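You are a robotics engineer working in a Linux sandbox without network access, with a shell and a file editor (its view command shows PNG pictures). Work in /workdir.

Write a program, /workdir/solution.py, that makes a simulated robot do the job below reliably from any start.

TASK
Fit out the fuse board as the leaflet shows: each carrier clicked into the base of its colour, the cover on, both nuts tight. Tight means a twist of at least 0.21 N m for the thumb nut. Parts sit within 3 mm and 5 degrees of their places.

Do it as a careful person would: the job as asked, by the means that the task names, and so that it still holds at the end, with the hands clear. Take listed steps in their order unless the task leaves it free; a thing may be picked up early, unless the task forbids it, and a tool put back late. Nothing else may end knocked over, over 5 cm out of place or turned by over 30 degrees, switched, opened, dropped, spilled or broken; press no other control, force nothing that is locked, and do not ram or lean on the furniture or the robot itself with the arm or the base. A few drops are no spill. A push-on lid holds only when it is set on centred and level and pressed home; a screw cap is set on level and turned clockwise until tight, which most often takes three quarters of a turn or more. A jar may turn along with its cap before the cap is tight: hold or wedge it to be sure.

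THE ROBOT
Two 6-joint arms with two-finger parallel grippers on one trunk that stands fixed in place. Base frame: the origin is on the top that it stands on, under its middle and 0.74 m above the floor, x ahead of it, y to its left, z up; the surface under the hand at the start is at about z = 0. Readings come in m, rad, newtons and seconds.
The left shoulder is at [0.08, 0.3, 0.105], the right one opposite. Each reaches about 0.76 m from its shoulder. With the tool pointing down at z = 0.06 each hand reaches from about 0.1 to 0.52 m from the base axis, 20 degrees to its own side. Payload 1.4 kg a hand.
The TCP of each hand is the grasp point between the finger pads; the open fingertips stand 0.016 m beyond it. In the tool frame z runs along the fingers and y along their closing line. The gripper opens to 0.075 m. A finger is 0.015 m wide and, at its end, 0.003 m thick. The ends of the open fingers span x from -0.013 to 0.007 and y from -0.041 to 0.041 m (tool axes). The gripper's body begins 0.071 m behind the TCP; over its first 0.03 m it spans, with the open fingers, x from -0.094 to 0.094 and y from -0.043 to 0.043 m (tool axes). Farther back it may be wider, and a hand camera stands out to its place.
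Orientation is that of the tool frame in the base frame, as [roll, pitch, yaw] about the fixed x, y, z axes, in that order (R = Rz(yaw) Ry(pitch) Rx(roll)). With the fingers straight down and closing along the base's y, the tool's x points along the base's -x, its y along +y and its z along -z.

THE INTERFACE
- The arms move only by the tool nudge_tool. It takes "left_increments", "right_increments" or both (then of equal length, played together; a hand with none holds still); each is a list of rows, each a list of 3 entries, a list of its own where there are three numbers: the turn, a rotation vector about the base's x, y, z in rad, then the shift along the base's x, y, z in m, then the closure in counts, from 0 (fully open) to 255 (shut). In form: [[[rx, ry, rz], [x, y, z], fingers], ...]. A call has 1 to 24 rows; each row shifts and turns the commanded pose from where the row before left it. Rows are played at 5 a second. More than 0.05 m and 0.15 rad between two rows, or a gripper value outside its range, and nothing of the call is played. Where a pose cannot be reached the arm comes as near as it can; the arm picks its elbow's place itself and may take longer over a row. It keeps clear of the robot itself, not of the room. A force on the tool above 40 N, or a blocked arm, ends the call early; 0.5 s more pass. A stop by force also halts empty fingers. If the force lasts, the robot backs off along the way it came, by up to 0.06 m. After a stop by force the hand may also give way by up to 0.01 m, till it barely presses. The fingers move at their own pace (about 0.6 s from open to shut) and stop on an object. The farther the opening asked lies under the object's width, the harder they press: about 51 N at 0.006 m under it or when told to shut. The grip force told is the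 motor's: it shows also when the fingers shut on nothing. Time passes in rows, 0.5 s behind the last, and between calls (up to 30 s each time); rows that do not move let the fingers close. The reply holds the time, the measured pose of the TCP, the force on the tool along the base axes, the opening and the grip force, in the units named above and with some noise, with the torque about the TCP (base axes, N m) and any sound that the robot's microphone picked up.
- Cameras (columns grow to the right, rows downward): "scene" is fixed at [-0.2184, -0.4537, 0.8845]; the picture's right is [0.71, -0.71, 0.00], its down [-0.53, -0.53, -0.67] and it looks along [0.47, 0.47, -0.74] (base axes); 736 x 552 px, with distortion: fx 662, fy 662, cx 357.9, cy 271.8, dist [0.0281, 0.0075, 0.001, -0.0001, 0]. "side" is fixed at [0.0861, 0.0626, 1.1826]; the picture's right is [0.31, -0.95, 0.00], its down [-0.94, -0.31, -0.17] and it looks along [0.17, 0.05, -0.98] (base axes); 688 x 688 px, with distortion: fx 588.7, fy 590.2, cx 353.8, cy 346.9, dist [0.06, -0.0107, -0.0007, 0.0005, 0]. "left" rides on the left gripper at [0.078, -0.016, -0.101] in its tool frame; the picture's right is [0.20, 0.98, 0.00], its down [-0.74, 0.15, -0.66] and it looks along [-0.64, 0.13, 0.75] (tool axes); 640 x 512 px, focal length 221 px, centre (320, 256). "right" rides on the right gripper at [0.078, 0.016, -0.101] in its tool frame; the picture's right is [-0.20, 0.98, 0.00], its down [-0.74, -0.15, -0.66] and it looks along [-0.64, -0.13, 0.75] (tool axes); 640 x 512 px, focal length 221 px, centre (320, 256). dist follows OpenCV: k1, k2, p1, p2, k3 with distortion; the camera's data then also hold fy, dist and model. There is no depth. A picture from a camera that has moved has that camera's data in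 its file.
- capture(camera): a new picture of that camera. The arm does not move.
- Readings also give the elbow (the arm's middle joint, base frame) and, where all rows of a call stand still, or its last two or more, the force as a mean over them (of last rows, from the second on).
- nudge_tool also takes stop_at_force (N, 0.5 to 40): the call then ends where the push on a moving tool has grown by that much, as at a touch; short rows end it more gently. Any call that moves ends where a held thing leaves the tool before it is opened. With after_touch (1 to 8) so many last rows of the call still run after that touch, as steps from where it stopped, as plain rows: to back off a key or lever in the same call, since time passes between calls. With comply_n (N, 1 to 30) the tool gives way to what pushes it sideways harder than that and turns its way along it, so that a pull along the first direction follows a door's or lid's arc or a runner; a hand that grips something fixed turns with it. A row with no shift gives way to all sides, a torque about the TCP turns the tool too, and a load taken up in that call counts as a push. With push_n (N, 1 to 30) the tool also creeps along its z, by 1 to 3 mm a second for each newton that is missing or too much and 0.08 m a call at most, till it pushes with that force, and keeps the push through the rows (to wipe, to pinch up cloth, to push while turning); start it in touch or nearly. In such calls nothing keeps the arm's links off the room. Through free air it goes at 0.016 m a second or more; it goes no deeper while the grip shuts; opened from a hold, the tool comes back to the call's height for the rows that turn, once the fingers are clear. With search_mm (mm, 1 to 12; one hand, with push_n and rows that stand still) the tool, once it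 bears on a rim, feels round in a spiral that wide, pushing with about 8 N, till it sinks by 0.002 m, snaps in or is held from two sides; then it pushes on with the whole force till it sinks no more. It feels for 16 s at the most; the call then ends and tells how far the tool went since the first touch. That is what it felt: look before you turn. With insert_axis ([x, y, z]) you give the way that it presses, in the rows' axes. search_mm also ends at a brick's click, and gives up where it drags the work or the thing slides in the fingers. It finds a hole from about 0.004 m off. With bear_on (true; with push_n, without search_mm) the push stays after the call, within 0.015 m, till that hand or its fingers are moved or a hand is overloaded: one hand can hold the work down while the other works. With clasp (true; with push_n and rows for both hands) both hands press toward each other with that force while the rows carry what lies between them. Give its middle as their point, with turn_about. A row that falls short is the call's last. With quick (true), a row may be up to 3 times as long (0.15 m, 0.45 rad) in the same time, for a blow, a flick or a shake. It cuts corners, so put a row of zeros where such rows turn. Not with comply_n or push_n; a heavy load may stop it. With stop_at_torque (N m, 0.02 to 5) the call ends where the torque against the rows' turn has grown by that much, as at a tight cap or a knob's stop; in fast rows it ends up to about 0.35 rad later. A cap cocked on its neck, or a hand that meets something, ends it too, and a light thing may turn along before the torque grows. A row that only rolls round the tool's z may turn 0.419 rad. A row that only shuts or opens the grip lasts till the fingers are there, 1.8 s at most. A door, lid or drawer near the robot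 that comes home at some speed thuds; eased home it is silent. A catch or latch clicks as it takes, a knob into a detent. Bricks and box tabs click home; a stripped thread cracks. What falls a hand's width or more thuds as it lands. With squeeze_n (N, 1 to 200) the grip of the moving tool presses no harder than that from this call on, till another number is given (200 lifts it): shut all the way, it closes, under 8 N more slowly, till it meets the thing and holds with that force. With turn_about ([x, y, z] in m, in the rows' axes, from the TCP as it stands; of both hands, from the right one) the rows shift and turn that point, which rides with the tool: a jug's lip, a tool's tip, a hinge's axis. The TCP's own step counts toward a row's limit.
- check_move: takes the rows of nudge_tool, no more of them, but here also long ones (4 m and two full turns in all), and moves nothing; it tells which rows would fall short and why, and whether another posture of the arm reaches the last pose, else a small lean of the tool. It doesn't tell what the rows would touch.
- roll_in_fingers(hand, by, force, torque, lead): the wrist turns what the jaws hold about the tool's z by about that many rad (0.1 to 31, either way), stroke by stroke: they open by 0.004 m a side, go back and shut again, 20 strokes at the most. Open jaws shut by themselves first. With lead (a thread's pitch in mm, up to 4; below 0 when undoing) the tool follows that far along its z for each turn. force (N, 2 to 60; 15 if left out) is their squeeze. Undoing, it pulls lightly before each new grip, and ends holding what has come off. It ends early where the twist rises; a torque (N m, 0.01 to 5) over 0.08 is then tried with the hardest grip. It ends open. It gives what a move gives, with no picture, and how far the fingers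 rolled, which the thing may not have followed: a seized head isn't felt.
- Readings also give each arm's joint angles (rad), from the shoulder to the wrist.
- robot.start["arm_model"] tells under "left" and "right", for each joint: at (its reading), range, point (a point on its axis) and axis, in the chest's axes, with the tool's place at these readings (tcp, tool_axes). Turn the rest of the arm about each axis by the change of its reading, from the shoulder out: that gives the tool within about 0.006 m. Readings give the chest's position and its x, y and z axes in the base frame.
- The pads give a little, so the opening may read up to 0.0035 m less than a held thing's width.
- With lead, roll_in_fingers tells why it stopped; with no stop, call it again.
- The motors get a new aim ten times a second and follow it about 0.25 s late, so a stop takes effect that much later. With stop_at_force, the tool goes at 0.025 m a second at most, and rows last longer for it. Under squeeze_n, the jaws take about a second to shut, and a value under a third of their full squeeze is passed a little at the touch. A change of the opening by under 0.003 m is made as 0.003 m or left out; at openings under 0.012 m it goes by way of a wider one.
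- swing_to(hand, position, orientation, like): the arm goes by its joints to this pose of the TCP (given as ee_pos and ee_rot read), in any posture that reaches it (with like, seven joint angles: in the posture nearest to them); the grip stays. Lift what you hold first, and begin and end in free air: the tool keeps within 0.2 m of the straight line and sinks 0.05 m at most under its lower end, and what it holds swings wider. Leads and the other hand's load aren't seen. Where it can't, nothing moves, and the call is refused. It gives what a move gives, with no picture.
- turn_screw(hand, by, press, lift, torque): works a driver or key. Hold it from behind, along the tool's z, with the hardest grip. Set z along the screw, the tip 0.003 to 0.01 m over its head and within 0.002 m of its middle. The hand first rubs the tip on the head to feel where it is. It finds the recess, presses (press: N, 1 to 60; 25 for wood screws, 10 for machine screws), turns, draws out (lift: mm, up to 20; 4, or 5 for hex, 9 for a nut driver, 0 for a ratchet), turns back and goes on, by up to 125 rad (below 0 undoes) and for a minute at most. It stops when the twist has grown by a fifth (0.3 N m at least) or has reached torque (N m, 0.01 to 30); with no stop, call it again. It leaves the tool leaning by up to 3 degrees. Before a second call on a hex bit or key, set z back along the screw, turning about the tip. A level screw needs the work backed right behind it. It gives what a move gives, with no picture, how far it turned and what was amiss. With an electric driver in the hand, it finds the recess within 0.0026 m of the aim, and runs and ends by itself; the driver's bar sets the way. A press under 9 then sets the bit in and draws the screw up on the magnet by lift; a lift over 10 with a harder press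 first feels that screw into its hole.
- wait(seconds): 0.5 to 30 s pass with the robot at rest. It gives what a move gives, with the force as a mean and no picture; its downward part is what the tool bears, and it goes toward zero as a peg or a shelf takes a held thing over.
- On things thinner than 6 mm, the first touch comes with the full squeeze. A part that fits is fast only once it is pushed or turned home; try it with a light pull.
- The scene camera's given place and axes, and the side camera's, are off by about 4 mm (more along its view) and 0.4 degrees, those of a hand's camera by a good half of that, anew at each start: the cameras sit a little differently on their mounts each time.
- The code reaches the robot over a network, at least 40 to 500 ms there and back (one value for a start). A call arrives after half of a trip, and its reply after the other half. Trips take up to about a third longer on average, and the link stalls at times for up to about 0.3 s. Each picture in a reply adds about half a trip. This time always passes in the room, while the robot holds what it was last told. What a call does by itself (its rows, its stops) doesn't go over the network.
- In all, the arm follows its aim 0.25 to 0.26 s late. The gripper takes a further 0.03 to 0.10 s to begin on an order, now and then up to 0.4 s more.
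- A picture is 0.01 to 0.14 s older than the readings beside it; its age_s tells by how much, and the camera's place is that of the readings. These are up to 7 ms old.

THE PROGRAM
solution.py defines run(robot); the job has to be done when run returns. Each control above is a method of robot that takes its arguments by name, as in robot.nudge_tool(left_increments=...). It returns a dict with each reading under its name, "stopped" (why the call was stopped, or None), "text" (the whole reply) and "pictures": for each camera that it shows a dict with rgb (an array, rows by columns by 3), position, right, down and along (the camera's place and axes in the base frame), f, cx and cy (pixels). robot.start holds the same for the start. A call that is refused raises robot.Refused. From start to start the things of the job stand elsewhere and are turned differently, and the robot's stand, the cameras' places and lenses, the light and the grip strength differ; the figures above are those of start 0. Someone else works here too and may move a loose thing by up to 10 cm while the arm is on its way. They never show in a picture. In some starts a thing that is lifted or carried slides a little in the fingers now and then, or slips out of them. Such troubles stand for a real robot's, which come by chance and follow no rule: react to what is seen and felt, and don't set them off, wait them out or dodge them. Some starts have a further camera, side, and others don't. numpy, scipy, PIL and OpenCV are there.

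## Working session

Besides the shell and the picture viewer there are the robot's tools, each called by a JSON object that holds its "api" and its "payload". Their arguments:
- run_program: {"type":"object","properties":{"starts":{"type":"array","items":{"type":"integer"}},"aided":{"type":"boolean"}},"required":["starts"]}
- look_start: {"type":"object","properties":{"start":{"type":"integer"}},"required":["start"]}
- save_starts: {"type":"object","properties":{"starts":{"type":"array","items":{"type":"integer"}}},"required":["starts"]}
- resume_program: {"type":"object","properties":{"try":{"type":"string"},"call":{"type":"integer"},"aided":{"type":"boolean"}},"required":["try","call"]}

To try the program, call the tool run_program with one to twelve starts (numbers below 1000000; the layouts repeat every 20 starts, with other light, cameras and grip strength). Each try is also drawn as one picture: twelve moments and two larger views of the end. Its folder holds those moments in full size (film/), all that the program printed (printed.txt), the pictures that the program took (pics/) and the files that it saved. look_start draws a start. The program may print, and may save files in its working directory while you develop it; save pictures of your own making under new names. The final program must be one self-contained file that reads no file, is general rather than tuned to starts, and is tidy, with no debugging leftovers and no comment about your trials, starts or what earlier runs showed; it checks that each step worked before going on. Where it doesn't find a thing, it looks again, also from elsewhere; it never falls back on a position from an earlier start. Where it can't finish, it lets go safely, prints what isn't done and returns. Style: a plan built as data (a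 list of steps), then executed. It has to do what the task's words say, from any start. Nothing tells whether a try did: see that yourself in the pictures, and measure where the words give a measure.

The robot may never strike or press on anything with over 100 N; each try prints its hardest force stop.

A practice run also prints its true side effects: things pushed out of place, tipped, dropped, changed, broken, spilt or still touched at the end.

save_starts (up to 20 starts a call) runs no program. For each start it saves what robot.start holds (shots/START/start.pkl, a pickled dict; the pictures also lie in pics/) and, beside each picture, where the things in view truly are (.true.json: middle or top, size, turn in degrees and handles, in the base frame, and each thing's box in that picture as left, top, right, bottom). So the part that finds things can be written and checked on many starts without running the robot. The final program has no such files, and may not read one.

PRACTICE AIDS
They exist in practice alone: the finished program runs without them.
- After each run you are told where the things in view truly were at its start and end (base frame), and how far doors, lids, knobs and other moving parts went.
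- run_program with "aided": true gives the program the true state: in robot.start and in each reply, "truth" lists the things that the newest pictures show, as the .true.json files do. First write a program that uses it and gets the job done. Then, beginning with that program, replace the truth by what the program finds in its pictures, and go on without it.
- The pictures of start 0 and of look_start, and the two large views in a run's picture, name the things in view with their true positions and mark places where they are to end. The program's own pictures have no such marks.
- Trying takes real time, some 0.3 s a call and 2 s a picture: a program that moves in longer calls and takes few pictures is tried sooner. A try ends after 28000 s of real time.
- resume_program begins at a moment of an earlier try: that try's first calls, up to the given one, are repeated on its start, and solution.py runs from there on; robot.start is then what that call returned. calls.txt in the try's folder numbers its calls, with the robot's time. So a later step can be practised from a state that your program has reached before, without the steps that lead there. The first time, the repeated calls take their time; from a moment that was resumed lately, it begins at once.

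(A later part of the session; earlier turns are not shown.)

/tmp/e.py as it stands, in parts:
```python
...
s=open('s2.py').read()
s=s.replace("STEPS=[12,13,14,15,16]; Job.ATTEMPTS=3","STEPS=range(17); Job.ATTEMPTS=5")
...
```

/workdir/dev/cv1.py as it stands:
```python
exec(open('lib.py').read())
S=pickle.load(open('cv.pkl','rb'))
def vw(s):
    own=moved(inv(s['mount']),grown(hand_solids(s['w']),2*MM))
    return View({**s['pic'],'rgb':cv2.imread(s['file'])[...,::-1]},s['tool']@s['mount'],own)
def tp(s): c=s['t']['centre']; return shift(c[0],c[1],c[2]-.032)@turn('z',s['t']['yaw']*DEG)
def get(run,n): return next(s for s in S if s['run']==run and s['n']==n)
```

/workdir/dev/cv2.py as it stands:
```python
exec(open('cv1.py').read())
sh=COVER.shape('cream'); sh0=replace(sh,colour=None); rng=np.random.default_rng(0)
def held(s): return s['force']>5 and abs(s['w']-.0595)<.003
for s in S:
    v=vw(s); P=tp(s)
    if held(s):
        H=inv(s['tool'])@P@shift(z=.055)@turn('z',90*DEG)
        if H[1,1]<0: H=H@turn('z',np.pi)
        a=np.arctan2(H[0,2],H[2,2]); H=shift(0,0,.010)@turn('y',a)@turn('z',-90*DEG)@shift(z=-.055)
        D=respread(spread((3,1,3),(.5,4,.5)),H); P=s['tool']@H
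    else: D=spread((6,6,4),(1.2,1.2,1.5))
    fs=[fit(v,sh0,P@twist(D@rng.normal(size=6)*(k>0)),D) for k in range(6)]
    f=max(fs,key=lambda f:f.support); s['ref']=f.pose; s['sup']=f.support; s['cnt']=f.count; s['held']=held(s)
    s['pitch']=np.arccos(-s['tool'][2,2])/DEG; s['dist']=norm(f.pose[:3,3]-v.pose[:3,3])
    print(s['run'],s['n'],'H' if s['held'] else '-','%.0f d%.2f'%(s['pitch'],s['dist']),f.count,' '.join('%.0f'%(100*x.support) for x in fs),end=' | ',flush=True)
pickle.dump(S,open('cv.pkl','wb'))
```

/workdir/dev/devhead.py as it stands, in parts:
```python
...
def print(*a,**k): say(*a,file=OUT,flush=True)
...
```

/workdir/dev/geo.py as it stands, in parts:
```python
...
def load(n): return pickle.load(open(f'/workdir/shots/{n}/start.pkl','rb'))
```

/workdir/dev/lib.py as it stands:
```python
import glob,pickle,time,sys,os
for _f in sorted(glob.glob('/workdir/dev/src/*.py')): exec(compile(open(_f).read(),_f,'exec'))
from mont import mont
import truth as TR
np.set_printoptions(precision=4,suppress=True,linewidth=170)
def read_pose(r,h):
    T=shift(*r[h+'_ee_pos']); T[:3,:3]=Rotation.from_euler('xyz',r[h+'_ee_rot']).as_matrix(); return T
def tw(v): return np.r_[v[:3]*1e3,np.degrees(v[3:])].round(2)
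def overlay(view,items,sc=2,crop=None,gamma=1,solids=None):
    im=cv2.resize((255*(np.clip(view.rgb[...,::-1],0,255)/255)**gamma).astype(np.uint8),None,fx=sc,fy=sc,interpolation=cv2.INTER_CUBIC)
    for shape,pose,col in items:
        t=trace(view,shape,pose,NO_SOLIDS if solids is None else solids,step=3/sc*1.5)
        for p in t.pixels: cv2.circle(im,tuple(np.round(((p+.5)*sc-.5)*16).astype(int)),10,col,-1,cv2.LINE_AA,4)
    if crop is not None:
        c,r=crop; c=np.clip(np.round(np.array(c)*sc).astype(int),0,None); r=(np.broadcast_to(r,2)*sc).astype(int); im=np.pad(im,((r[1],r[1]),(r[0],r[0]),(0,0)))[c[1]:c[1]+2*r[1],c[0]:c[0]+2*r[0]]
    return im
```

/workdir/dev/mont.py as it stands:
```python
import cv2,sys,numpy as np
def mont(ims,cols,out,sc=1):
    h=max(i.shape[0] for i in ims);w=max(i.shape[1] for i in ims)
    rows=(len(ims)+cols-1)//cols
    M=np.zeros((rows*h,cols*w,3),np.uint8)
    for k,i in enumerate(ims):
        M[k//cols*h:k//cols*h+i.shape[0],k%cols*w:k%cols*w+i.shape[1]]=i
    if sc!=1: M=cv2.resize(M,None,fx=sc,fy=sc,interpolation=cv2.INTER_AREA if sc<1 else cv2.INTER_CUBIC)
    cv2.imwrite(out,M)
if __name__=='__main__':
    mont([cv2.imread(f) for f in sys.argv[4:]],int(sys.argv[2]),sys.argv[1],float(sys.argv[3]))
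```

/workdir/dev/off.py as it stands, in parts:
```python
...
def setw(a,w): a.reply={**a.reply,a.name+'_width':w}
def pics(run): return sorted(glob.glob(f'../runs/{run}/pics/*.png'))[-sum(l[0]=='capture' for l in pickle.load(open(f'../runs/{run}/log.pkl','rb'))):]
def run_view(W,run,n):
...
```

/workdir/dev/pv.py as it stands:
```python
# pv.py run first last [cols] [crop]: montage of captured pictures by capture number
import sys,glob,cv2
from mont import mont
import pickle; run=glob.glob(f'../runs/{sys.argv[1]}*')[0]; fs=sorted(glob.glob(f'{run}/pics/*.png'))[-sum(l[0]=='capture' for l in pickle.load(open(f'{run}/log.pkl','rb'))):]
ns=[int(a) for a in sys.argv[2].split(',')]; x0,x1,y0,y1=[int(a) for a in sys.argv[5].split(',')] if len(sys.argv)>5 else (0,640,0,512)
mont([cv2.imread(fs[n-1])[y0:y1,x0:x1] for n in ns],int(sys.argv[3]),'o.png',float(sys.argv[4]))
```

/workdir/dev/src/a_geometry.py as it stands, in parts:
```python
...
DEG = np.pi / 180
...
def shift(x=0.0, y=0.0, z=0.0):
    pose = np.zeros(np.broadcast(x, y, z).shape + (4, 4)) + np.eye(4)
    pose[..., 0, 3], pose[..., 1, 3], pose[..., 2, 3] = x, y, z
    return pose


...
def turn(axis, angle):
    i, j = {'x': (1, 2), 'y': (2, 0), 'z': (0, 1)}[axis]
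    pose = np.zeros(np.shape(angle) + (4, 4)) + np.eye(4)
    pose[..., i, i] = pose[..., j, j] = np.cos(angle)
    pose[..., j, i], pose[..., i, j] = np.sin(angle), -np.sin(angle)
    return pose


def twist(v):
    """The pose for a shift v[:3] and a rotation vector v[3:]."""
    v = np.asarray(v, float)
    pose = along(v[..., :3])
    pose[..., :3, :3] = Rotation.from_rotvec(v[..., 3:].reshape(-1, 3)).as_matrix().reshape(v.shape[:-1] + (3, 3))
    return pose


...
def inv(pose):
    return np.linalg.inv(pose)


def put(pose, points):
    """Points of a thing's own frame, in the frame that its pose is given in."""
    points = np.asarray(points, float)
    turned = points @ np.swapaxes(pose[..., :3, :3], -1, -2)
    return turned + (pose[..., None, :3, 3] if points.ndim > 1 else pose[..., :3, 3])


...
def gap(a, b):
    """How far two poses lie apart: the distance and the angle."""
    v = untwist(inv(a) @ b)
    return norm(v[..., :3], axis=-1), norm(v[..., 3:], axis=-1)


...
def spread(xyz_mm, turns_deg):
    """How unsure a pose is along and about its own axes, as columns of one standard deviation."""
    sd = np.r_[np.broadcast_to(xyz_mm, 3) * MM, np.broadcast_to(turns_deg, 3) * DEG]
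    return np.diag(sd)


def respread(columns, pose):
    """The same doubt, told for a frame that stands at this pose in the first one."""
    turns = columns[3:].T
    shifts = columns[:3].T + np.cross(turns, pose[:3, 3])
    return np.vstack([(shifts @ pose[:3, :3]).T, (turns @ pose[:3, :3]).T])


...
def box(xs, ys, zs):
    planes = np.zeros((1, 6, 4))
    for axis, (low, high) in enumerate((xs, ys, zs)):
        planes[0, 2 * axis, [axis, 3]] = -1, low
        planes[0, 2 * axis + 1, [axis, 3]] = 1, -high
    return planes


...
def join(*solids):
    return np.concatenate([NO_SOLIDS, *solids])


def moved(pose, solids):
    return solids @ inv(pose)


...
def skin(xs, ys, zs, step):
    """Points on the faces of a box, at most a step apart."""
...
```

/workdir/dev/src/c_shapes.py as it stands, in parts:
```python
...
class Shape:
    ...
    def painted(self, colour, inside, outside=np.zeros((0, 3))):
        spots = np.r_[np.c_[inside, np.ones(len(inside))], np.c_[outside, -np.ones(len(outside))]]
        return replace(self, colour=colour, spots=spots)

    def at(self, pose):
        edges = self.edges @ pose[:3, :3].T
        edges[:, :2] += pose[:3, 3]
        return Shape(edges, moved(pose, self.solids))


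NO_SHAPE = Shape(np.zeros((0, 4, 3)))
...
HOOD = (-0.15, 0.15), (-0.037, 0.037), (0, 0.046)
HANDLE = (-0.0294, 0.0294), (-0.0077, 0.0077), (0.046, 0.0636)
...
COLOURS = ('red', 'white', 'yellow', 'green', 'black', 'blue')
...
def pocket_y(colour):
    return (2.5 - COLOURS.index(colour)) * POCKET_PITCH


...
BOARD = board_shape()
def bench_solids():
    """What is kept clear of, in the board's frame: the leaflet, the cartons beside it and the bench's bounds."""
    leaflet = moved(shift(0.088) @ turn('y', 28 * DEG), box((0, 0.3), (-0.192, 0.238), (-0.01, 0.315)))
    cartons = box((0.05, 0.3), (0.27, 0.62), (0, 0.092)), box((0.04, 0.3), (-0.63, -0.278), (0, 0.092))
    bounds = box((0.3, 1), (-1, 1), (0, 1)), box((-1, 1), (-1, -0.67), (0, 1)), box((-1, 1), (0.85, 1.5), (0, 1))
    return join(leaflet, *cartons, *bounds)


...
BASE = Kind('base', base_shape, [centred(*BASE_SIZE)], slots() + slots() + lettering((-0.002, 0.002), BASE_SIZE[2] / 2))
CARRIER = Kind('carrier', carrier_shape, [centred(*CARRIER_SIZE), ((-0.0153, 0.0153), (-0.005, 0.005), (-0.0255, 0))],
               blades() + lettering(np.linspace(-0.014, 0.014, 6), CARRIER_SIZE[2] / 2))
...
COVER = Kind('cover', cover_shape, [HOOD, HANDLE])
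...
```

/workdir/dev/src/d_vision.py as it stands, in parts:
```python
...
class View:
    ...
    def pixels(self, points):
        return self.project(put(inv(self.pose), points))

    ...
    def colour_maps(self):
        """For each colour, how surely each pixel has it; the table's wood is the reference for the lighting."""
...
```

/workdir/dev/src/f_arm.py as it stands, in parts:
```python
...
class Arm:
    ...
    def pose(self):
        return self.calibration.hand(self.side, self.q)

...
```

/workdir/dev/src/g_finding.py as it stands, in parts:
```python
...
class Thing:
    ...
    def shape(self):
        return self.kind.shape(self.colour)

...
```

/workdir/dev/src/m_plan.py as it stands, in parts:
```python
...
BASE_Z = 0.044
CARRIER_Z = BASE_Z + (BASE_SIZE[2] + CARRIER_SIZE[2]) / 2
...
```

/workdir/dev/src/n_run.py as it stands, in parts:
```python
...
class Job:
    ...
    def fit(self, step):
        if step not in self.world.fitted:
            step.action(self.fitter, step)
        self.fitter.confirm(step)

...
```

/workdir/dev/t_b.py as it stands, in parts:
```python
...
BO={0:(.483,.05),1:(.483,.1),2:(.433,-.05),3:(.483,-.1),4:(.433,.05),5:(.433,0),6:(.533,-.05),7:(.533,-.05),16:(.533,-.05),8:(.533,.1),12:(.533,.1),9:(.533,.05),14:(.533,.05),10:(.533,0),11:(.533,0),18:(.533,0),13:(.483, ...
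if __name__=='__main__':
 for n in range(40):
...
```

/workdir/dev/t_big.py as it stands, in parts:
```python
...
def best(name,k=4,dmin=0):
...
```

```bash
cd /workdir/dev; mv cv2.py cref.py; rm -rf __pycache__/cv2*; time python cref.py | fold -w 220
```

```text
201 152 - 7 d0.56 11 51 34 32 35 32 46 | 201 153 - 11 d0.46 0 0 0 0 0 0 0 | 201 154 - 15 d0.94 0 0 0 0 0 0 0 | 201 155 - 11 d0.91 0 0 0 0 0 0 0 | 201 156 - 7 d0.85 0 0 0 0 0 0 0 | 201 157 - 33 d0.79 0 0 0 0 0 0 0 | 201 1
58 - 8 d0.80 0 0 0 0 0 0 0 | 201 159 - 9 d0.85 169 29 30 30 27 34 33 | 201 160 - 10 d0.69 192 19 19 18 19 17 19 | 201 161 - 14 d0.71 93 61 62 51 63 59 65 | 201 162 - 14 d0.71 68 69 82 69 70 69 70 | 201 163 - 27 d0.60 0 0
 0 0 0 0 0 | 201 164 - 19 d0.60 0 0 0 0 0 0 0 | 201 165 - 14 d0.45 121 33 33 32 32 31 32 | 201 166 - 7 d0.43 137 42 41 48 42 42 32 | 201 167 - 15 d0.38 191 21 21 22 23 19 20 | 201 168 - 19 d0.33 549 20 21 21 22 20 21 | 2
01 169 - 31 d0.23 864 26 25 25 26 26 24 | 201 170 - 31 d0.23 847 34 32 29 37 37 52 | 201 171 - 13 d0.25 787 26 28 25 26 26 36 | 201 172 - 22 d0.24 504 16 16 16 16 15 15 | 201 173 - 30 d0.24 600 17 17 18 17 17 18 | 201 17
4 - 50 d0.23 819 20 20 20 18 19 21 | 201 175 - 20 d0.27 686 26 26 26 26 26 25 | 201 176 - 14 d0.26 761 20 22 20 19 20 20 | 201 177 - 14 d0.22 844 41 40 39 42 46 45 | 201 178 H 12 d0.19 873 45 48 31 29 31 43 | 201 179 H 1
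1 d0.18 833 54 61 52 62 68 68 | 201 180 - 30 d0.24 846 29 36 29 34 31 27 | 201 181 - 31 d0.20 884 34 32 48 39 36 38 | 201 182 H 28 d0.18 881 42 39 43 43 38 38 | 201 183 H 29 d0.17 877 64 63 63 64 64 63 | 201 184 H 29 d0.
17 884 48 49 54 48 50 46 | 201 185 - 31 d0.20 883 41 40 43 44 46 36 | 202 160 - 48 d0.24 800 27 28 28 28 26 28 | 202 161 - 15 d0.25 465 25 26 26 25 25 26 | 202 162 - 48 d0.22 792 22 24 23 23 23 22 | 202 163 - 17 d0.25 58
6 25 26 28 26 26 25 | 202 164 - 0 d0.25 827 22 22 23 22 21 23 | 202 165 - 1 d0.20 864 46 43 40 46 40 45 | 202 166 H 0 d0.18 855 51 49 50 48 48 50 | 202 167 H 1 d0.18 826 68 71 70 66 70 70 | 202 168 - 43 d0.22 837 31 38 2
0 30 28 38 | 202 169 - 40 d0.17 652 41 45 48 54 40 42 | 202 170 H 38 d0.17 878 51 49 51 50 50 49 | 202 171 H 40 d0.16 881 75 67 81 59 82 81 | 202 172 H 41 d0.16 880 82 82 74 82 82 82 | 202 173 - 41 d0.19 832 41 47 41 41 
43 45 | 202 174 - 35 d0.20 555 29 30 29 28 29 30 | 203 145 - 60 d0.19 766 40 35 37 32 40 49 | 203 146 - 16 d0.24 503 32 37 32 30 30 33 | 203 147 - 60 d0.21 808 32 35 34 27 22 32 | 203 148 - 29 d0.26 482 33 34 32 34 34 34
 | 203 149 - 5 d0.26 729 28 29 29 29 30 28 | 203 150 - 6 d0.22 796 51 32 47 55 50 48 | 203 151 H 6 d0.21 852 58 71 57 58 58 59 | 203 152 H 6 d0.19 821 64 64 64 66 64 64 | 203 153 - 30 d0.24 838 20 21 21 22 20 19 | 203 15
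4 - 30 d0.20 886 40 41 40 52 51 51 | 203 155 H 29 d0.19 913 50 50 50 47 48 47 | 203 156 H 29 d0.17 889 69 69 66 69 68 69 | 203 157 H 29 d0.17 888 57 51 71 71 58 56 | 203 158 - 31 d0.22 851 38 49 49 46 45 49 | 204 132 - 3
1 d0.23 820 74 83 70 74 73 80 | 204 133 - 30 d0.19 946 81 80 80 79 81 80 | 204 134 H 28 d0.18 882 79 79 78 78 79 77 | 204 135 H 28 d0.17 877 74 74 74 72 74 74 | 204 136 H 27 d0.18 883 74 74 65 74 74 74 | 204 137 H 28 d0.
18 884 75 75 75 75 75 75 | 204 138 H 28 d0.17 879 77 64 75 75 75 75 | 204 139 H 28 d0.17 877 75 78 65 74 74 74 | 204 140 H 28 d0.17 879 77 56 77 75 75 75 | 204 141 H 28 d0.17 878 74 74 74 74 77 74 | 204 142 H 11 d0.17 87
7 78 72 59 77 62 58 | 204 143 - 30 d0.24 819 77 82 77 82 77 77 | 204 144 - 30 d0.19 942 77 73 79 77 75 76 | 204 145 H 30 d0.17 886 69 68 52 66 68 62 | 204 146 H 30 d0.17 884 70 72 70 61 69 73 | 204 147 H 31 d0.17 887 71 
67 68 68 62 71 | 204 148 - 33 d0.20 907 64 47 64 51 64 59 | 205 137 - 31 d0.22 814 20 20 21 19 20 20 | 205 138 - 31 d0.20 868 38 39 39 40 41 38 | 205 139 H 27 d0.17 901 45 45 47 45 48 44 | 205 140 - 14 d0.24 520 22 22 22
 24 21 23 | 205 141 - 31 d0.23 863 22 22 24 20 21 21 | 205 142 - 31 d0.22 861 42 41 45 38 35 40 | 205 143 H 28 d0.16 879 45 44 44 44 44 54 | 205 144 H 28 d0.17 892 76 80 76 76 79 76 | 205 145 H 28 d0.17 891 74 74 74 71 7
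4 71 | 205 146 H 28 d0.17 891 63 63 67 65 63 67 | 205 147 H 29 d0.17 889 68 67 68 69 69 69 | 205 148 H 28 d0.17 889 71 72 73 73 72 72 | 205 149 H 29 d0.17 890 72 66 73 65 66 68 | 205 150 H 29 d0.17 890 68 68 69 74 69 65 
| 205 151 - 30 d0.21 860 47 47 47 43 47 41 | 206 157 - 7 d0.26 813 74 74 74 74 74 74 | 206 158 - 6 d0.21 848 70 70 68 70 70 70 | 206 159 H 6 d0.19 820 63 63 63 63 63 65 | 206 160 H 5 d0.19 821 59 59 56 58 59 60 | 206 161
 - 42 d0.22 842 79 76 76 76 79 76 | 206 162 - 40 d0.18 891 73 73 78 72 79 79 | 206 163 H 38 d0.17 890 61 65 60 64 62 61 | 206 164 H 40 d0.17 894 76 67 69 65 69 65 | 206 165 H 40 d0.17 894 71 67 75 74 70 71 | 206 166 H 40
 d0.17 892 72 73 68 68 68 69 | 206 167 H 40 d0.17 899 76 73 73 74 73 74 | 206 168 - 54 d0.22 828 74 68 67 74 74 66 | 206 169 - 52 d0.17 822 75 74 75 75 75 75 | 208 148 - 35 d0.23 862 76 76 76 84 77 77 | 208 149 - 36 d0.1
9 906 73 73 73 73 73 78 | 208 150 - 17 d0.26 569 78 77 77 77 77 77 | 208 151 - 54 d0.22 807 74 71 74 69 74 73 | 208 152 - 52 d0.17 849 72 70 70 70 70 72 | 208 153 H 50 d0.16 848 75 69 74 75 75 70 | 208 154 H 52 d0.15 719
 53 51 48 49 55 50 | 208 155 H 71 d0.15 747 66 66 62 66 66 62 | 208 156 H 81 d0.13 373 73 72 73 73 48 58 | 208 157 H 78 d0.13 375 32 30 53 32 49 68 | 208 158 H 73 d0.13 373 65 43 65 65 39 66 | 208 159 H 74 d0.13 374 46 6
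7 66 26 68 68 | 210 155 - 25 d0.27 650 78 78 78 78 78 78 | 210 156 - 25 d0.22 723 69 69 69 69 69 69 | 210 157 H 23 d0.19 752 59 58 58 59 58 59 | 210 158 H 21 d0.19 748 61 61 61 63 61 61 | 210 159 - 48 d0.22 835 69 69 71 
69 68 69 | 210 160 - 40 d0.17 766 68 71 69 71 71 71 | 210 161 - 13 d0.25 458 73 73 73 73 73 74 | 210 162 - 54 d0.21 808 73 73 67 73 73 73 | 210 163 - 53 d0.17 816 68 72 71 72 71 72 | 210 164 - 29 d0.25 550 68 68 68 71 68
 68 | 210 165 - 12 d0.25 788 81 81 81 81 81 81 | 210 166 - 12 d0.21 861 74 74 74 74 74 74 | 210 167 H 11 d0.18 839 72 72 72 71 72 72 | 210 168 H 12 d0.18 839 70 72 69 72 69 69 | 210 169 - 48 d0.22 835 75 77 77 77 74 77 |
 210 170 - 19 d0.26 622 81 81 81 81 81 81 | 210 171 - 54 d0.22 817 76 76 75 76 72 77 | 210 172 - 9 d0.25 784 72 71 72 71 72 71 | 210 173 - 18 d0.25 805 79 75 79 79 79 79 | 210 174 - 18 d0.20 879 75 75 69 74 75 75 | 210 1
75 H 17 d0.18 906 70 67 70 67 67 70 | 210 176 H 18 d0.18 905 66 66 70 66 66 66 | 210 177 - 60 d0.21 804 77 81 73 74 80 81 | 210 178 - 58 d0.16 803 82 82 81 80 79 81 | 
real	6m33.137s
user	4m57.244s
sys	0m15.242s
```

```bash
cd /workdir/dev; cat > cref2.py <<'E'
exec(open('cv1.py').read())
import multiprocessing as mp
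cv2.setNumThreads(1)
sh=COVER.shape('cream'); sh0=replace(sh,colour=None)
def job(s):
    rng=np.random.default_rng(1); v=vw(s); best=fit(v,sh0,s['ref'],spread(.5,.2),search=False)
    if best.support<.7:
        if s['held']:
            H=inv(s['tool'])@s['ref']; D=respread(spread((3,1,3),(.5,4,.5)),H); P=s['ref']
        else: D=spread((10,10,6),(2,2,2.5)); P=tp(s)
        for k in range(8):
            f=fit(v,sh if k%2 else sh0,P@twist(D@rng.normal(size=6)*(k>1)),D)
            if f.support>best.support: best=f
            if best.support>.6: P=best.pose; D=D*.7
    for k in range(3):
        D=spread(2,.7); f=fit(v,sh0,best.pose@twist(D@rng.normal(size=6)),D)
        if f.support>best.support: best=f
    return {**s,'ref':best.pose,'sup':best.support}
with mp.Pool(2) as p: S=p.map(job,[s for s in S if s['dist']<.28 and s['cnt']>400],1)
pickle.dump(S,open('cv_b.pkl','wb'))
print(' '.join('%s/%d%s:%.0f'%(s['run'],s['n'],'H' if s['held'] else '',100*s['sup']) for s in S if s['sup']<.68),len(S))
E
OMP_NUM_THREADS=1 OPENBLAS_NUM_THREADS=1 timeout 560 python cref2.py | fold -w 220
```

```text
201/169:39 201/170:53 201/171:46 201/172:18 201/173:19 201/174:23 201/175:29 201/176:47 201/180:45 201/183H:64 201/184H:55 201/185:46 202/160:32 202/161:27 202/162:30 202/163:28 202/164:27 202/166H:51 202/168:38 202/169:
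55 202/170H:51 202/173:60 202/174:30 203/145:50 203/146:41 203/147:38 203/148:41 203/149:30 203/152H:66 203/153:24 203/158:48 204/148:65 205/137:23 205/139H:49 205/140:24 205/141:25 205/142:57 205/143H:57 205/151:52 206/
159H:65 206/160H:59 208/154H:54 208/155H:67 210/157H:60 210/158H:63 123
```

```bash
cd /workdir/dev; cat > t.py <<'E'
exec(open('cv1.py').read())
ims=[]
for k in (('205',137),('202',160),('203',153),('201',180)):
    s=get(*k); v=vw(s); sh=COVER.shape('cream'); print(s['t'],s['h'])
    ims.append(overlay(v,[(sh,tp(s),(0,0,255))],sc=1,gamma=.7)[:330])
mont(ims,2,'o.png',1)
E
python t.py
```

```text
{'name': 'fuse cover', 'centre': [0.277, 0.429, 0.032], 'size': [0.3, 0.074, 0.064], 'yaw': -176.0, 'tilt': 0, 'foot_top_z': [0.0, 0.064]} left
{'name': 'fuse cover', 'centre': [0.305, 0.279, 0.032], 'size': [0.3, 0.074, 0.064], 'yaw': -3.0, 'tilt': 0, 'foot_top_z': [0.0, 0.064]} right
{'name': 'fuse cover', 'centre': [0.192, -0.009, 0.032], 'size': [0.3, 0.074, 0.064], 'yaw': 95.0, 'tilt': 0, 'foot_top_z': [0.0, 0.064]} right
{'name': 'fuse cover', 'centre': [0.207, 0.069, 0.032], 'size': [0.3, 0.074, 0.064], 'yaw': 68.0, 'tilt': 0, 'foot_top_z': [0.0, 0.064]} left
```

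View /workdir/dev/o.png

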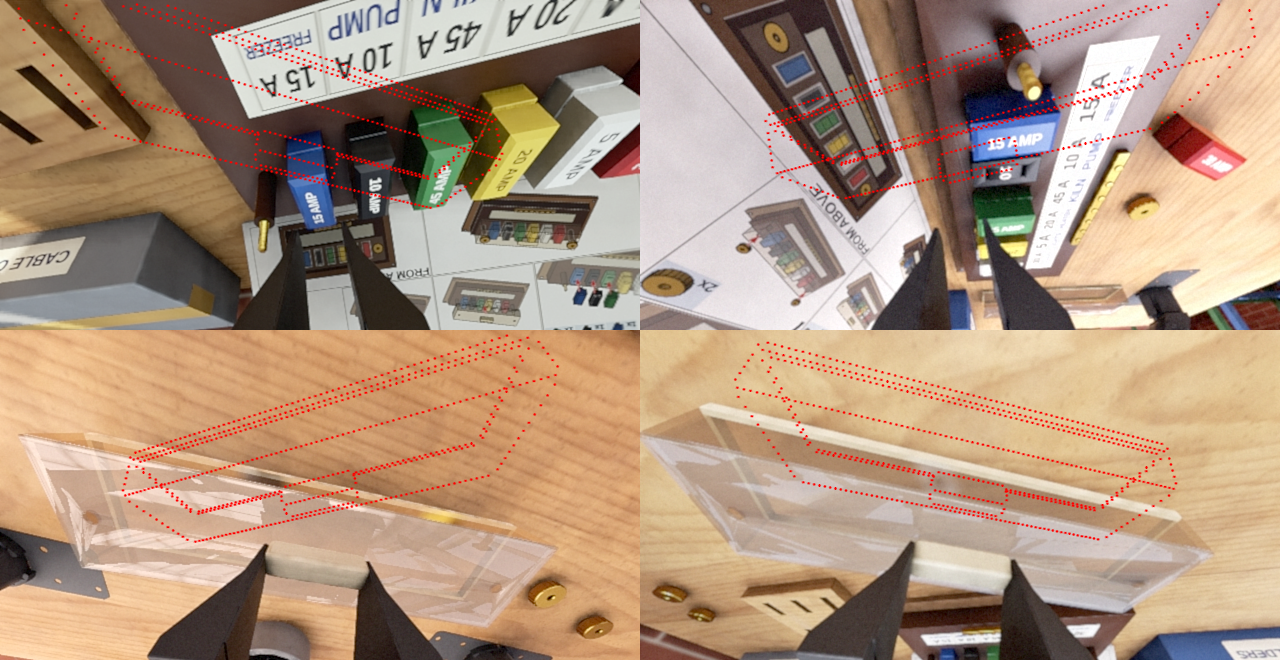

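```bash
cd /workdir/dev; ls ../runs/034_start205/pics | sed -n '1,12p' | tr '\n' ' '; ls ../runs/034_start205/pics | wc -l;  python - <<'E'
import pickle,collections
log=pickle.load(open('../runs/034_start205/log.pkl','rb'))
print(collections.Counter((l[0],tuple(l[2].get('pictures',{}))) for l in log))
E
ls ../runs/034_start205/pics | grep -c png; ls ../runs/034_start205/pics | grep png | cut -c1-3 | uniq -d | tr '\n' ' '; cat ../runs/034_start205/pics/005*.json | head -c 600
```

```text
000_left.json 000_left.png 000_right.json 000_right.png 000_scene.json 000_scene.png 000_side.json 000_side.png 010_left.json 010_left.png 012_left.json 012_left.png 368
Counter({('nudge_tool', ()): 753, ('capture', ('left',)): 92, ('capture', ('right',)): 88, ('swing_to', ()): 16, ('wait', ()): 12, ('start', ('scene', 'right', 'left', 'side')): 1})
184
000 cat: '../runs/034_start205/pics/005*.json': No such file or directory
```

```bash
cd /workdir/dev; sed -i "s#sorted(glob.glob(f'../runs/{run}/pics/\*.png'))#sorted(glob.glob(f'../runs/{run}/pics/*.png'),key=lambda f:int(f.split('/')[-1].split('_')[0]))#" off.py; sed -i "s#sorted(glob.glob(f'{run}/pics/\*.png'))#sorted(glob.glob(f'{run}/pics/*.png'),key=lambda f:int(f.split('/')[-1].split('_')[0]))#" pv.py; grep -c 'key=lambda' off.py pv.py
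python - <<'E'
import pickle
exec(open('off.py').read())
S=pickle.load(open('cv_b.pkl','rb')); F={}
for s in S:
    r='034_start'+s['run']; F.setdefault(r,pics(r)); f=F[r][s['n']-1]
    if f!=s['file']:
        s['file']=f; c=s['t']['centre']; P=shift(c[0],c[1],c[2]-.032)@turn('z',s['t']['yaw']*DEG)
        if s['held']:
            H=inv(s['tool'])@P@shift(z=.055)@turn('z',90*DEG)
            if H[1,1]<0: H=H@turn('z',np.pi)
            a=np.arctan2(H[0,2],H[2,2]); P=s['tool']@shift(0,0,.010)@turn('y',a)@turn('z',-90*DEG)@shift(z=-.055)
        s['ref']=P
pickle.dump(S,open('cv.pkl','wb'))
E
OMP_NUM_THREADS=1 OPENBLAS_NUM_THREADS=1 timeout 560 python cref2.py | fold -w 220
```

```text
off.py:1
pv.py:1
201/171:64 201/172:68 201/179H:65 201/182H:64 201/183H:62 201/184H:58 201/185:59 202/173:65 202/174:63 203/151H:66 203/156H:58 203/158:65 204/148:64 205/145H:68 206/159H:65 206/160H:60 208/154H:53 208/155H:67 210/157H:60
 210/158H:62 123
```

```bash
cd /workdir/dev; cp cv_b.pkl cv.pkl; cat > cev.py <<'E'
exec(open('cv1.py').read())
import multiprocessing as mp
cv2.setNumThreads(1)
sh=COVER.shape('cream'); sh0=replace(sh,colour=None)
def ring(z,step=.012): 
    p=skin(*HOOD[:2],(z,z+1),step); return p[(p[:,2]==z)&((abs(p[:,0])>.1499)|(abs(p[:,1])>.0369))]
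shl=sh.painted('light',ring(.005),ring(.016))
def variants(v):
    val=cv2.GaussianBlur(v.rgb,(0,0),.7).mean(2)/255
    for g in GAINS: v.colour_maps['l%g'%g]=np.log(val+.1)*g
    return {'none':sh0,**{'l%g'%g:replace(shl,colour='l%g'%g) for g in GAINS}}
GAINS=(2,5)
def job(s):
    rng=np.random.default_rng(s['n']); v=vw(s); out={}
    D=respread(spread((5,1.5,5),(.6,5,.6)),inv(s['tool'])@s['ref']) if s['held'] else spread((6,6,5),(2,2,4))
    starts=[s['ref']@twist(D@rng.normal(size=6)*.8) for _ in range(2)]
    for k,x in variants(v).items():
        out[k]=[]
        for P in starts:
            f=fit(v,x,P,D); d,a=gap(f.pose@shift(z=.046),s['ref']@shift(z=.046)); out[k].append((f.support,f.support-s['sup'],d*1e3,a/DEG,f.colour,f.pose))
    return out
if __name__=='__main__':
    with mp.Pool(2) as p: R=p.map(job,S,1)
    pickle.dump(R,open('cev.pkl','wb'))
    for k in R[0]:
        for held in (0,1):
            A=np.array([x[:5] for s,r in zip(S,R) if s['held']==held for x in r[k]]); ok=(A[:,2]<2)&(A[:,3]<1.5)|(A[:,1]>0)
            print(k,held,'ok %.2f'%ok.mean(),'near %.2f'%((A[:,2]<4)|ok).mean(),'support ok',np.percentile(A[ok,0],(5,50)).round(2),'bad',np.percentile(A[~ok,0],(10,50,90)).round(2),'col',np.percentile(A[ok,4],(5,50)).round(2))
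E
export OMP_NUM_THREADS=1 OPENBLAS_NUM_THREADS=1; time timeout 560 python cev.py
```

```text
none 0 ok 0.89 near 1.00 support ok [0.63 0.74] bad [0.51 0.66 0.76] col [0. 0.]
none 1 ok 0.83 near 0.97 support ok [0.57 0.72] bad [0.52 0.65 0.75] col [0. 0.]
l2 0 ok 0.10 near 0.18 support ok [0.65 0.76] bad [0.36 0.5  0.6 ] col [-0.03  0.11]
l2 1 ok 0.35 near 0.64 support ok [0.6 0.7] bad [0.43 0.52 0.7 ] col [0.23 0.53]Traceback (most recent call last):
  File "/workdir/dev/cev.py", line 28, in <module>
    print(k,held,'ok %.2f'%ok.mean(),'near %.2f'%((A[:,2]<4)|ok).mean(),'support ok',np.percentile(A[ok,0],(5,50)).round(2),'bad',np.percentile(A[~ok,0],(10,50,90)).round(2),'col',np.percentile(A[ok,4],(5,50)).round(2))
                                                                                     ~~~~~~~~~~~~~^^^^^^^^^^^^^^^^
    return _quantile_unchecked(
        a, q, axis, out, overwrite_input, method, keepdims, weights)
    return _ureduce(a,
                    func=_quantile_ureduce_func,
    ...<5 lines>...
                    overwrite_input=overwrite_input,
                    method=method)
    r = func(a, **kwargs)
    result = _quantile(arr,
                       quantiles=q,
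    ...<2 lines>...
                       out=out,
                       weights=wgt)
    slices_having_nans = np.isnan(arr[-1, ...])
                                  ~~~^^^^^^^^^
IndexError: index -1 is out of bounds for axis 0 with size 0

real	4m6.037s
user	6m18.125s
sys	0m12.369s
```

```bash
cd /workdir/dev; cat > t.py <<'E'
exec(open('cv1.py').read())
ims=[]
for k in (('206',167),('202',171),('203',156),('201',184)):
    s=get(*k); v=vw(s); sh=COVER.shape('cream'); P=s['ref']
    ends=v.pixels(put(P,[(-.135,0,.03),(0,0,.04),(.135,0,.03)])); ends=ends[np.argsort(ends[:,0])]
    im=[overlay(v,[(sh,P,(0,0,255))],sc=3,gamma=.7,crop=(c,(80,62))) for c in ends]; ims+=im
mont(ims,3,'o.png',1)
E
python t.py
```

```text
(no output)
```

View /workdir/dev/o.png

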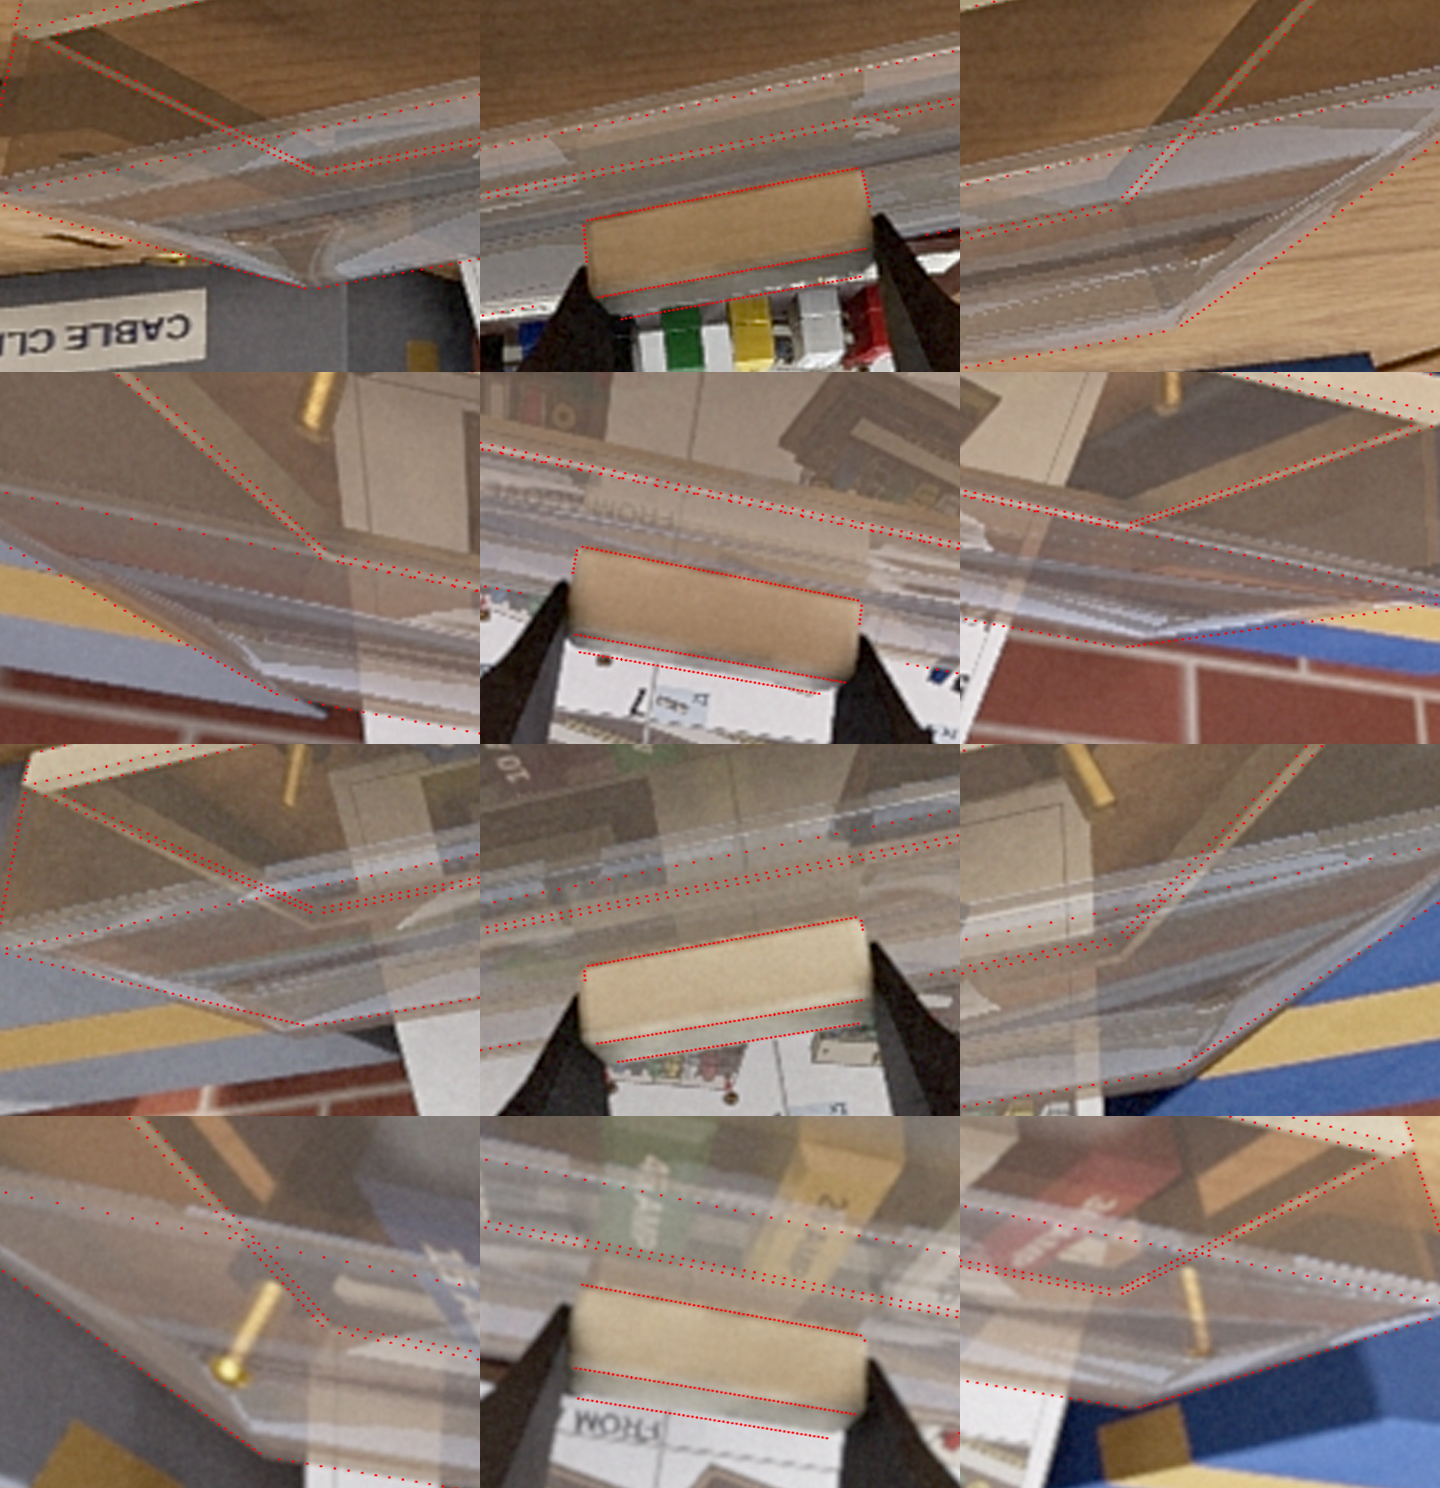

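```bash
cd /workdir/dev; cat > t.py <<'E'
exec(open('cv1.py').read())
ims=[]
blocks=sum((k.shape(c).at(shift(0,pocket_y(c),z)) for c in COLOURS for k,z in((BASE,BASE_Z),(CARRIER,CARRIER_Z+.0015))),NO_SHAPE)
for k in (('206',164),('206',165),('206',166),('208',154),('208',155),('202',172),('201',184)):
    s=get(*k); v=vw(s); P=s['ref']; B=s['board']; D=respread(spread(3,.5),inv(s['tool'])@B)
    rim=join(*[box(xs,ys,(0,.008)) for xs,ys in(((-.15,.15),(-.037,-.034)),((-.15,.15),(.034,.037)))],box(*HANDLE))
    o=[]
    for shp in (BOARD,replace(BOARD,colour=None),replace(BOARD+blocks,colour=None)):
        for so in (COVER.solids,rim):
            sol=join(moved(P,so),moved(B,bench_solids()),*([moved(B,blocks.solids)] if len(shp.edges)==len(BOARD.edges) else []))
            f=fit(v,shp,B,D,sol); o.append('%d:%.2f %s'%(f.count,f.support,(put(inv(f.pose),P[:3,3])*1e3).round(1)))
    print(k,s['t']['centre'],*o,sep='\n   ')
    ims.append(overlay(v,[(shp,f.pose,(0,0,255))],sc=1,gamma=.7,solids=sol)[:260])
mont(ims,2,'o.png',1)
E
python t.py
```

```text
('206', 164)
   [0.53, -0.054, 0.136]
   137:0.81 [ -3.3  -5.5 103.6]
   207:0.68 [ -3.9  -5.6 104. ]
   137:0.81 [ -3.3  -5.5 103.6]
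   207:0.68 [ -3.9  -5.6 104.1]
   615:0.62 [ -3.8  -5.6 104.5]
   863:0.60 [ -3.9  -5.6 104.5]
('206', 165)
   [0.532, -0.053, 0.138]
   144:0.73 [  0.6  -5.8 104.5]
   198:0.71 [  0.1  -5.9 105. ]
   144:0.74 [  0.6  -5.8 104.6]
   197:0.71 [  0.1  -5.9 105. ]
   637:0.62 [  0.2  -5.7 105.3]
   827:0.62 [  0.1  -5.8 105.4]
('206', 166)
   [0.532, -0.055, 0.129]
   163:0.69 [ 0.1 -7.3 95.7]
   254:0.62 [-0.4 -7.  96.2]
   163:0.69 [ 0.1 -7.3 95.7]
   254:0.62 [-0.4 -7.  96.2]
   572:0.60 [-0.3 -7.6 96.3]
   891:0.59 [-0.5 -7.6 96.5]
('208', 154)
   [0.53, 0.101, 0.14]
   135:0.70 [-11.5   0.9 108.6]
   147:0.66 [-11.5   0.8 109. ]
   138:0.69 [-11.4   0.8 109. ]
   143:0.69 [-11.6   1.  108.6]
   662:0.51 [-12.8   0.3 109.5]
   672:0.52 [-12.6   0.2 109.4]
('208', 155)
   [0.54, 0.093, 0.098]
   92:0.70 [ 7.9 -9.3 67.7]
   185:0.46 [10.9 -8.7 66.3]
   128:0.66 [12.2 -7.8 65.8]
   186:0.60 [12.1 -7.8 65.9]
   505:0.49 [12.1 -7.2 64.6]
   939:0.44 [10.7 -7.4 66.5]
('202', 172)
   [0.432, -0.053, 0.098]
   137:0.68 [-0.  -3.  65.2]
   255:0.71 [-0.3 -3.7 65.6]
   137:0.68 [-0.  -3.  65.2]
   255:0.71 [-0.3 -3.7 65.6]
   261:0.75 [-1.3 -2.9 67.1]
   951:0.53 [-0.6 -2.9 66.3]
('201', 184)
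   [0.482, 0.1, 0.094]
   173:0.85 [-0.7  0.5 61.2]
   343:0.67 [-0.7 -0.4 61.4]
   173:0.85 [-0.7  0.5 61.2]
   342:0.67 [-0.7 -0.4 61.4]
   246:0.80 [-0.6 -1.  61.6]
   1145:0.48 [-1.   0.3 62.1]
```

View /workdir/dev/o.png

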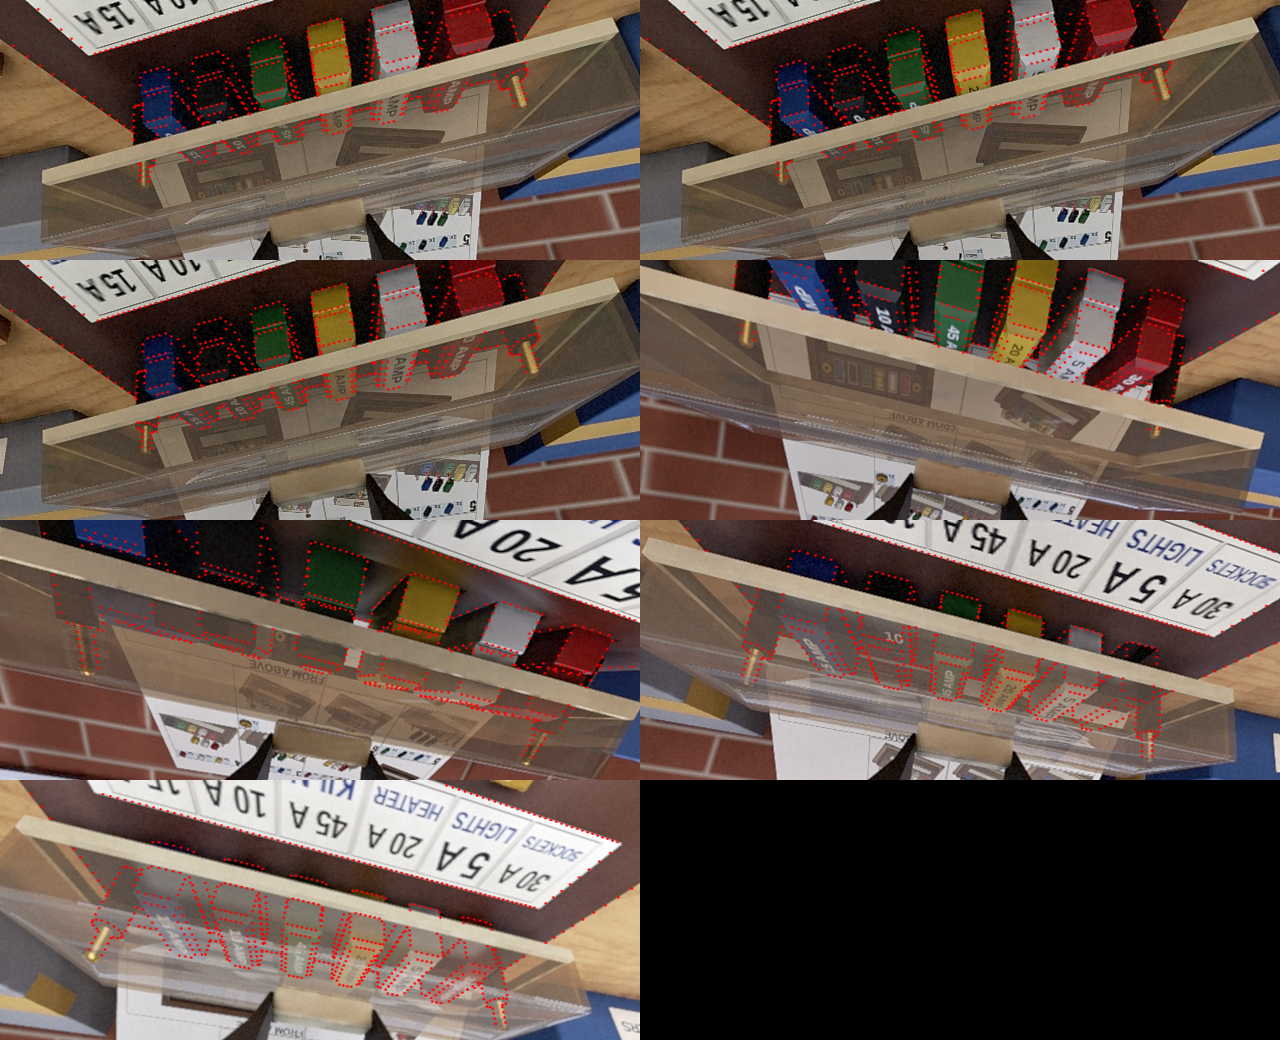

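```bash
cd /workdir/runs; sed -n '168,196p' 034_start202/out.txt | grep -v 'line [0-9]\|== the' | cut -c1-330 | head -12; echo; sed -n '83,87p' 034_start204/out.txt | cut -c1-330; echo; sed -n '209,213p' 034_start205/out.txt | cut -c1-330; grep -h "out of reach" 0[23]*/out.txt | grep -v "robot's body" | cut -c1-260 | head
```

```text
  offs 1.4 1.7 0.4
  pick black carrier [ 0.16  -0.283  0.008] re-30:0.36
  loca 553#132 bf0 s0.73 c1.00 n121 [ 0.1577 -0.2834  0.0123] rrier [0.173, -0.276, 0.011] y-157.0 t90
   [555 1062s] right hand out of reach, approached as far as the arm can: row 5 (row 5: the arm would meet the robot's body; short by 0.005 m and 0.0 rad)
!!the black carrier: the right hand was stopped
  pick black carrier [ 0.158 -0.283  0.012] re-30:0.13
  loca 566#134 bf0 s0.73 c1.00 n115 [ 0.1575 -0.2834  0.0123] rrier [0.173, -0.276, 0.011] y-157.0 t90
   [568 1086s] right hand out of reach, approached as far as the arm can: row 5 (row 5: the arm would meet the robot's body; short by 0.005 m and 0.0 rad)
!!the black carrier: the right hand was stopped
  pick black carrier [ 0.157 -0.283  0.012] re-30:0.07
  pick black carrier [ 0.157 -0.283  0.012] re-30:0.27
  loca 582#137 bf0 s0.72 c1.00 n115 [ 0.1578 -0.2824  0.0123] rrier [0.173, -0.276, 0.011] y-157.0 t90

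== the white carrier t=521 call 276 cpu 139
  pick white carrier [ 0.171 -0.343  0.013] re-18:0.36
  loca 286#77 bf0 s0.80 c1.00 n131 [ 0.17   -0.3453  0.0116] rrier [0.172, -0.343, 0.011] y158.0 t90
   [288 552s] right hand out of reach, approached as far as the arm can: row 3 (row 3: the arm would meet the robot's body; short by 0.005 m and 0.0 rad)
!!the white carrier: the right hand was stopped

== the left nut t=1177 call 645 cpu 324
  pick nut [ 0.229 -0.407  0.012] rs42:0.73
  loca 653#153 bf0 s0.81 c0.73 n68 [ 0.2277 -0.4072  0.0082] b nut [0.219, -0.411, 0.008] y-85.0 t0
   [656 1200s] right hand out of reach, approached as far as the arm can: row 1 (row 1: the arm would meet the robot's body; short by 0.004 m and 0.0 rad)
!!the left nut: the right hand was stopped
   [597 1118s] left hand out of reach, approached as far as the arm can: row 1 (row 1: joint 4 at its end (1 is at the shoulder); short by 0.005 m and 0.017 rad)
```

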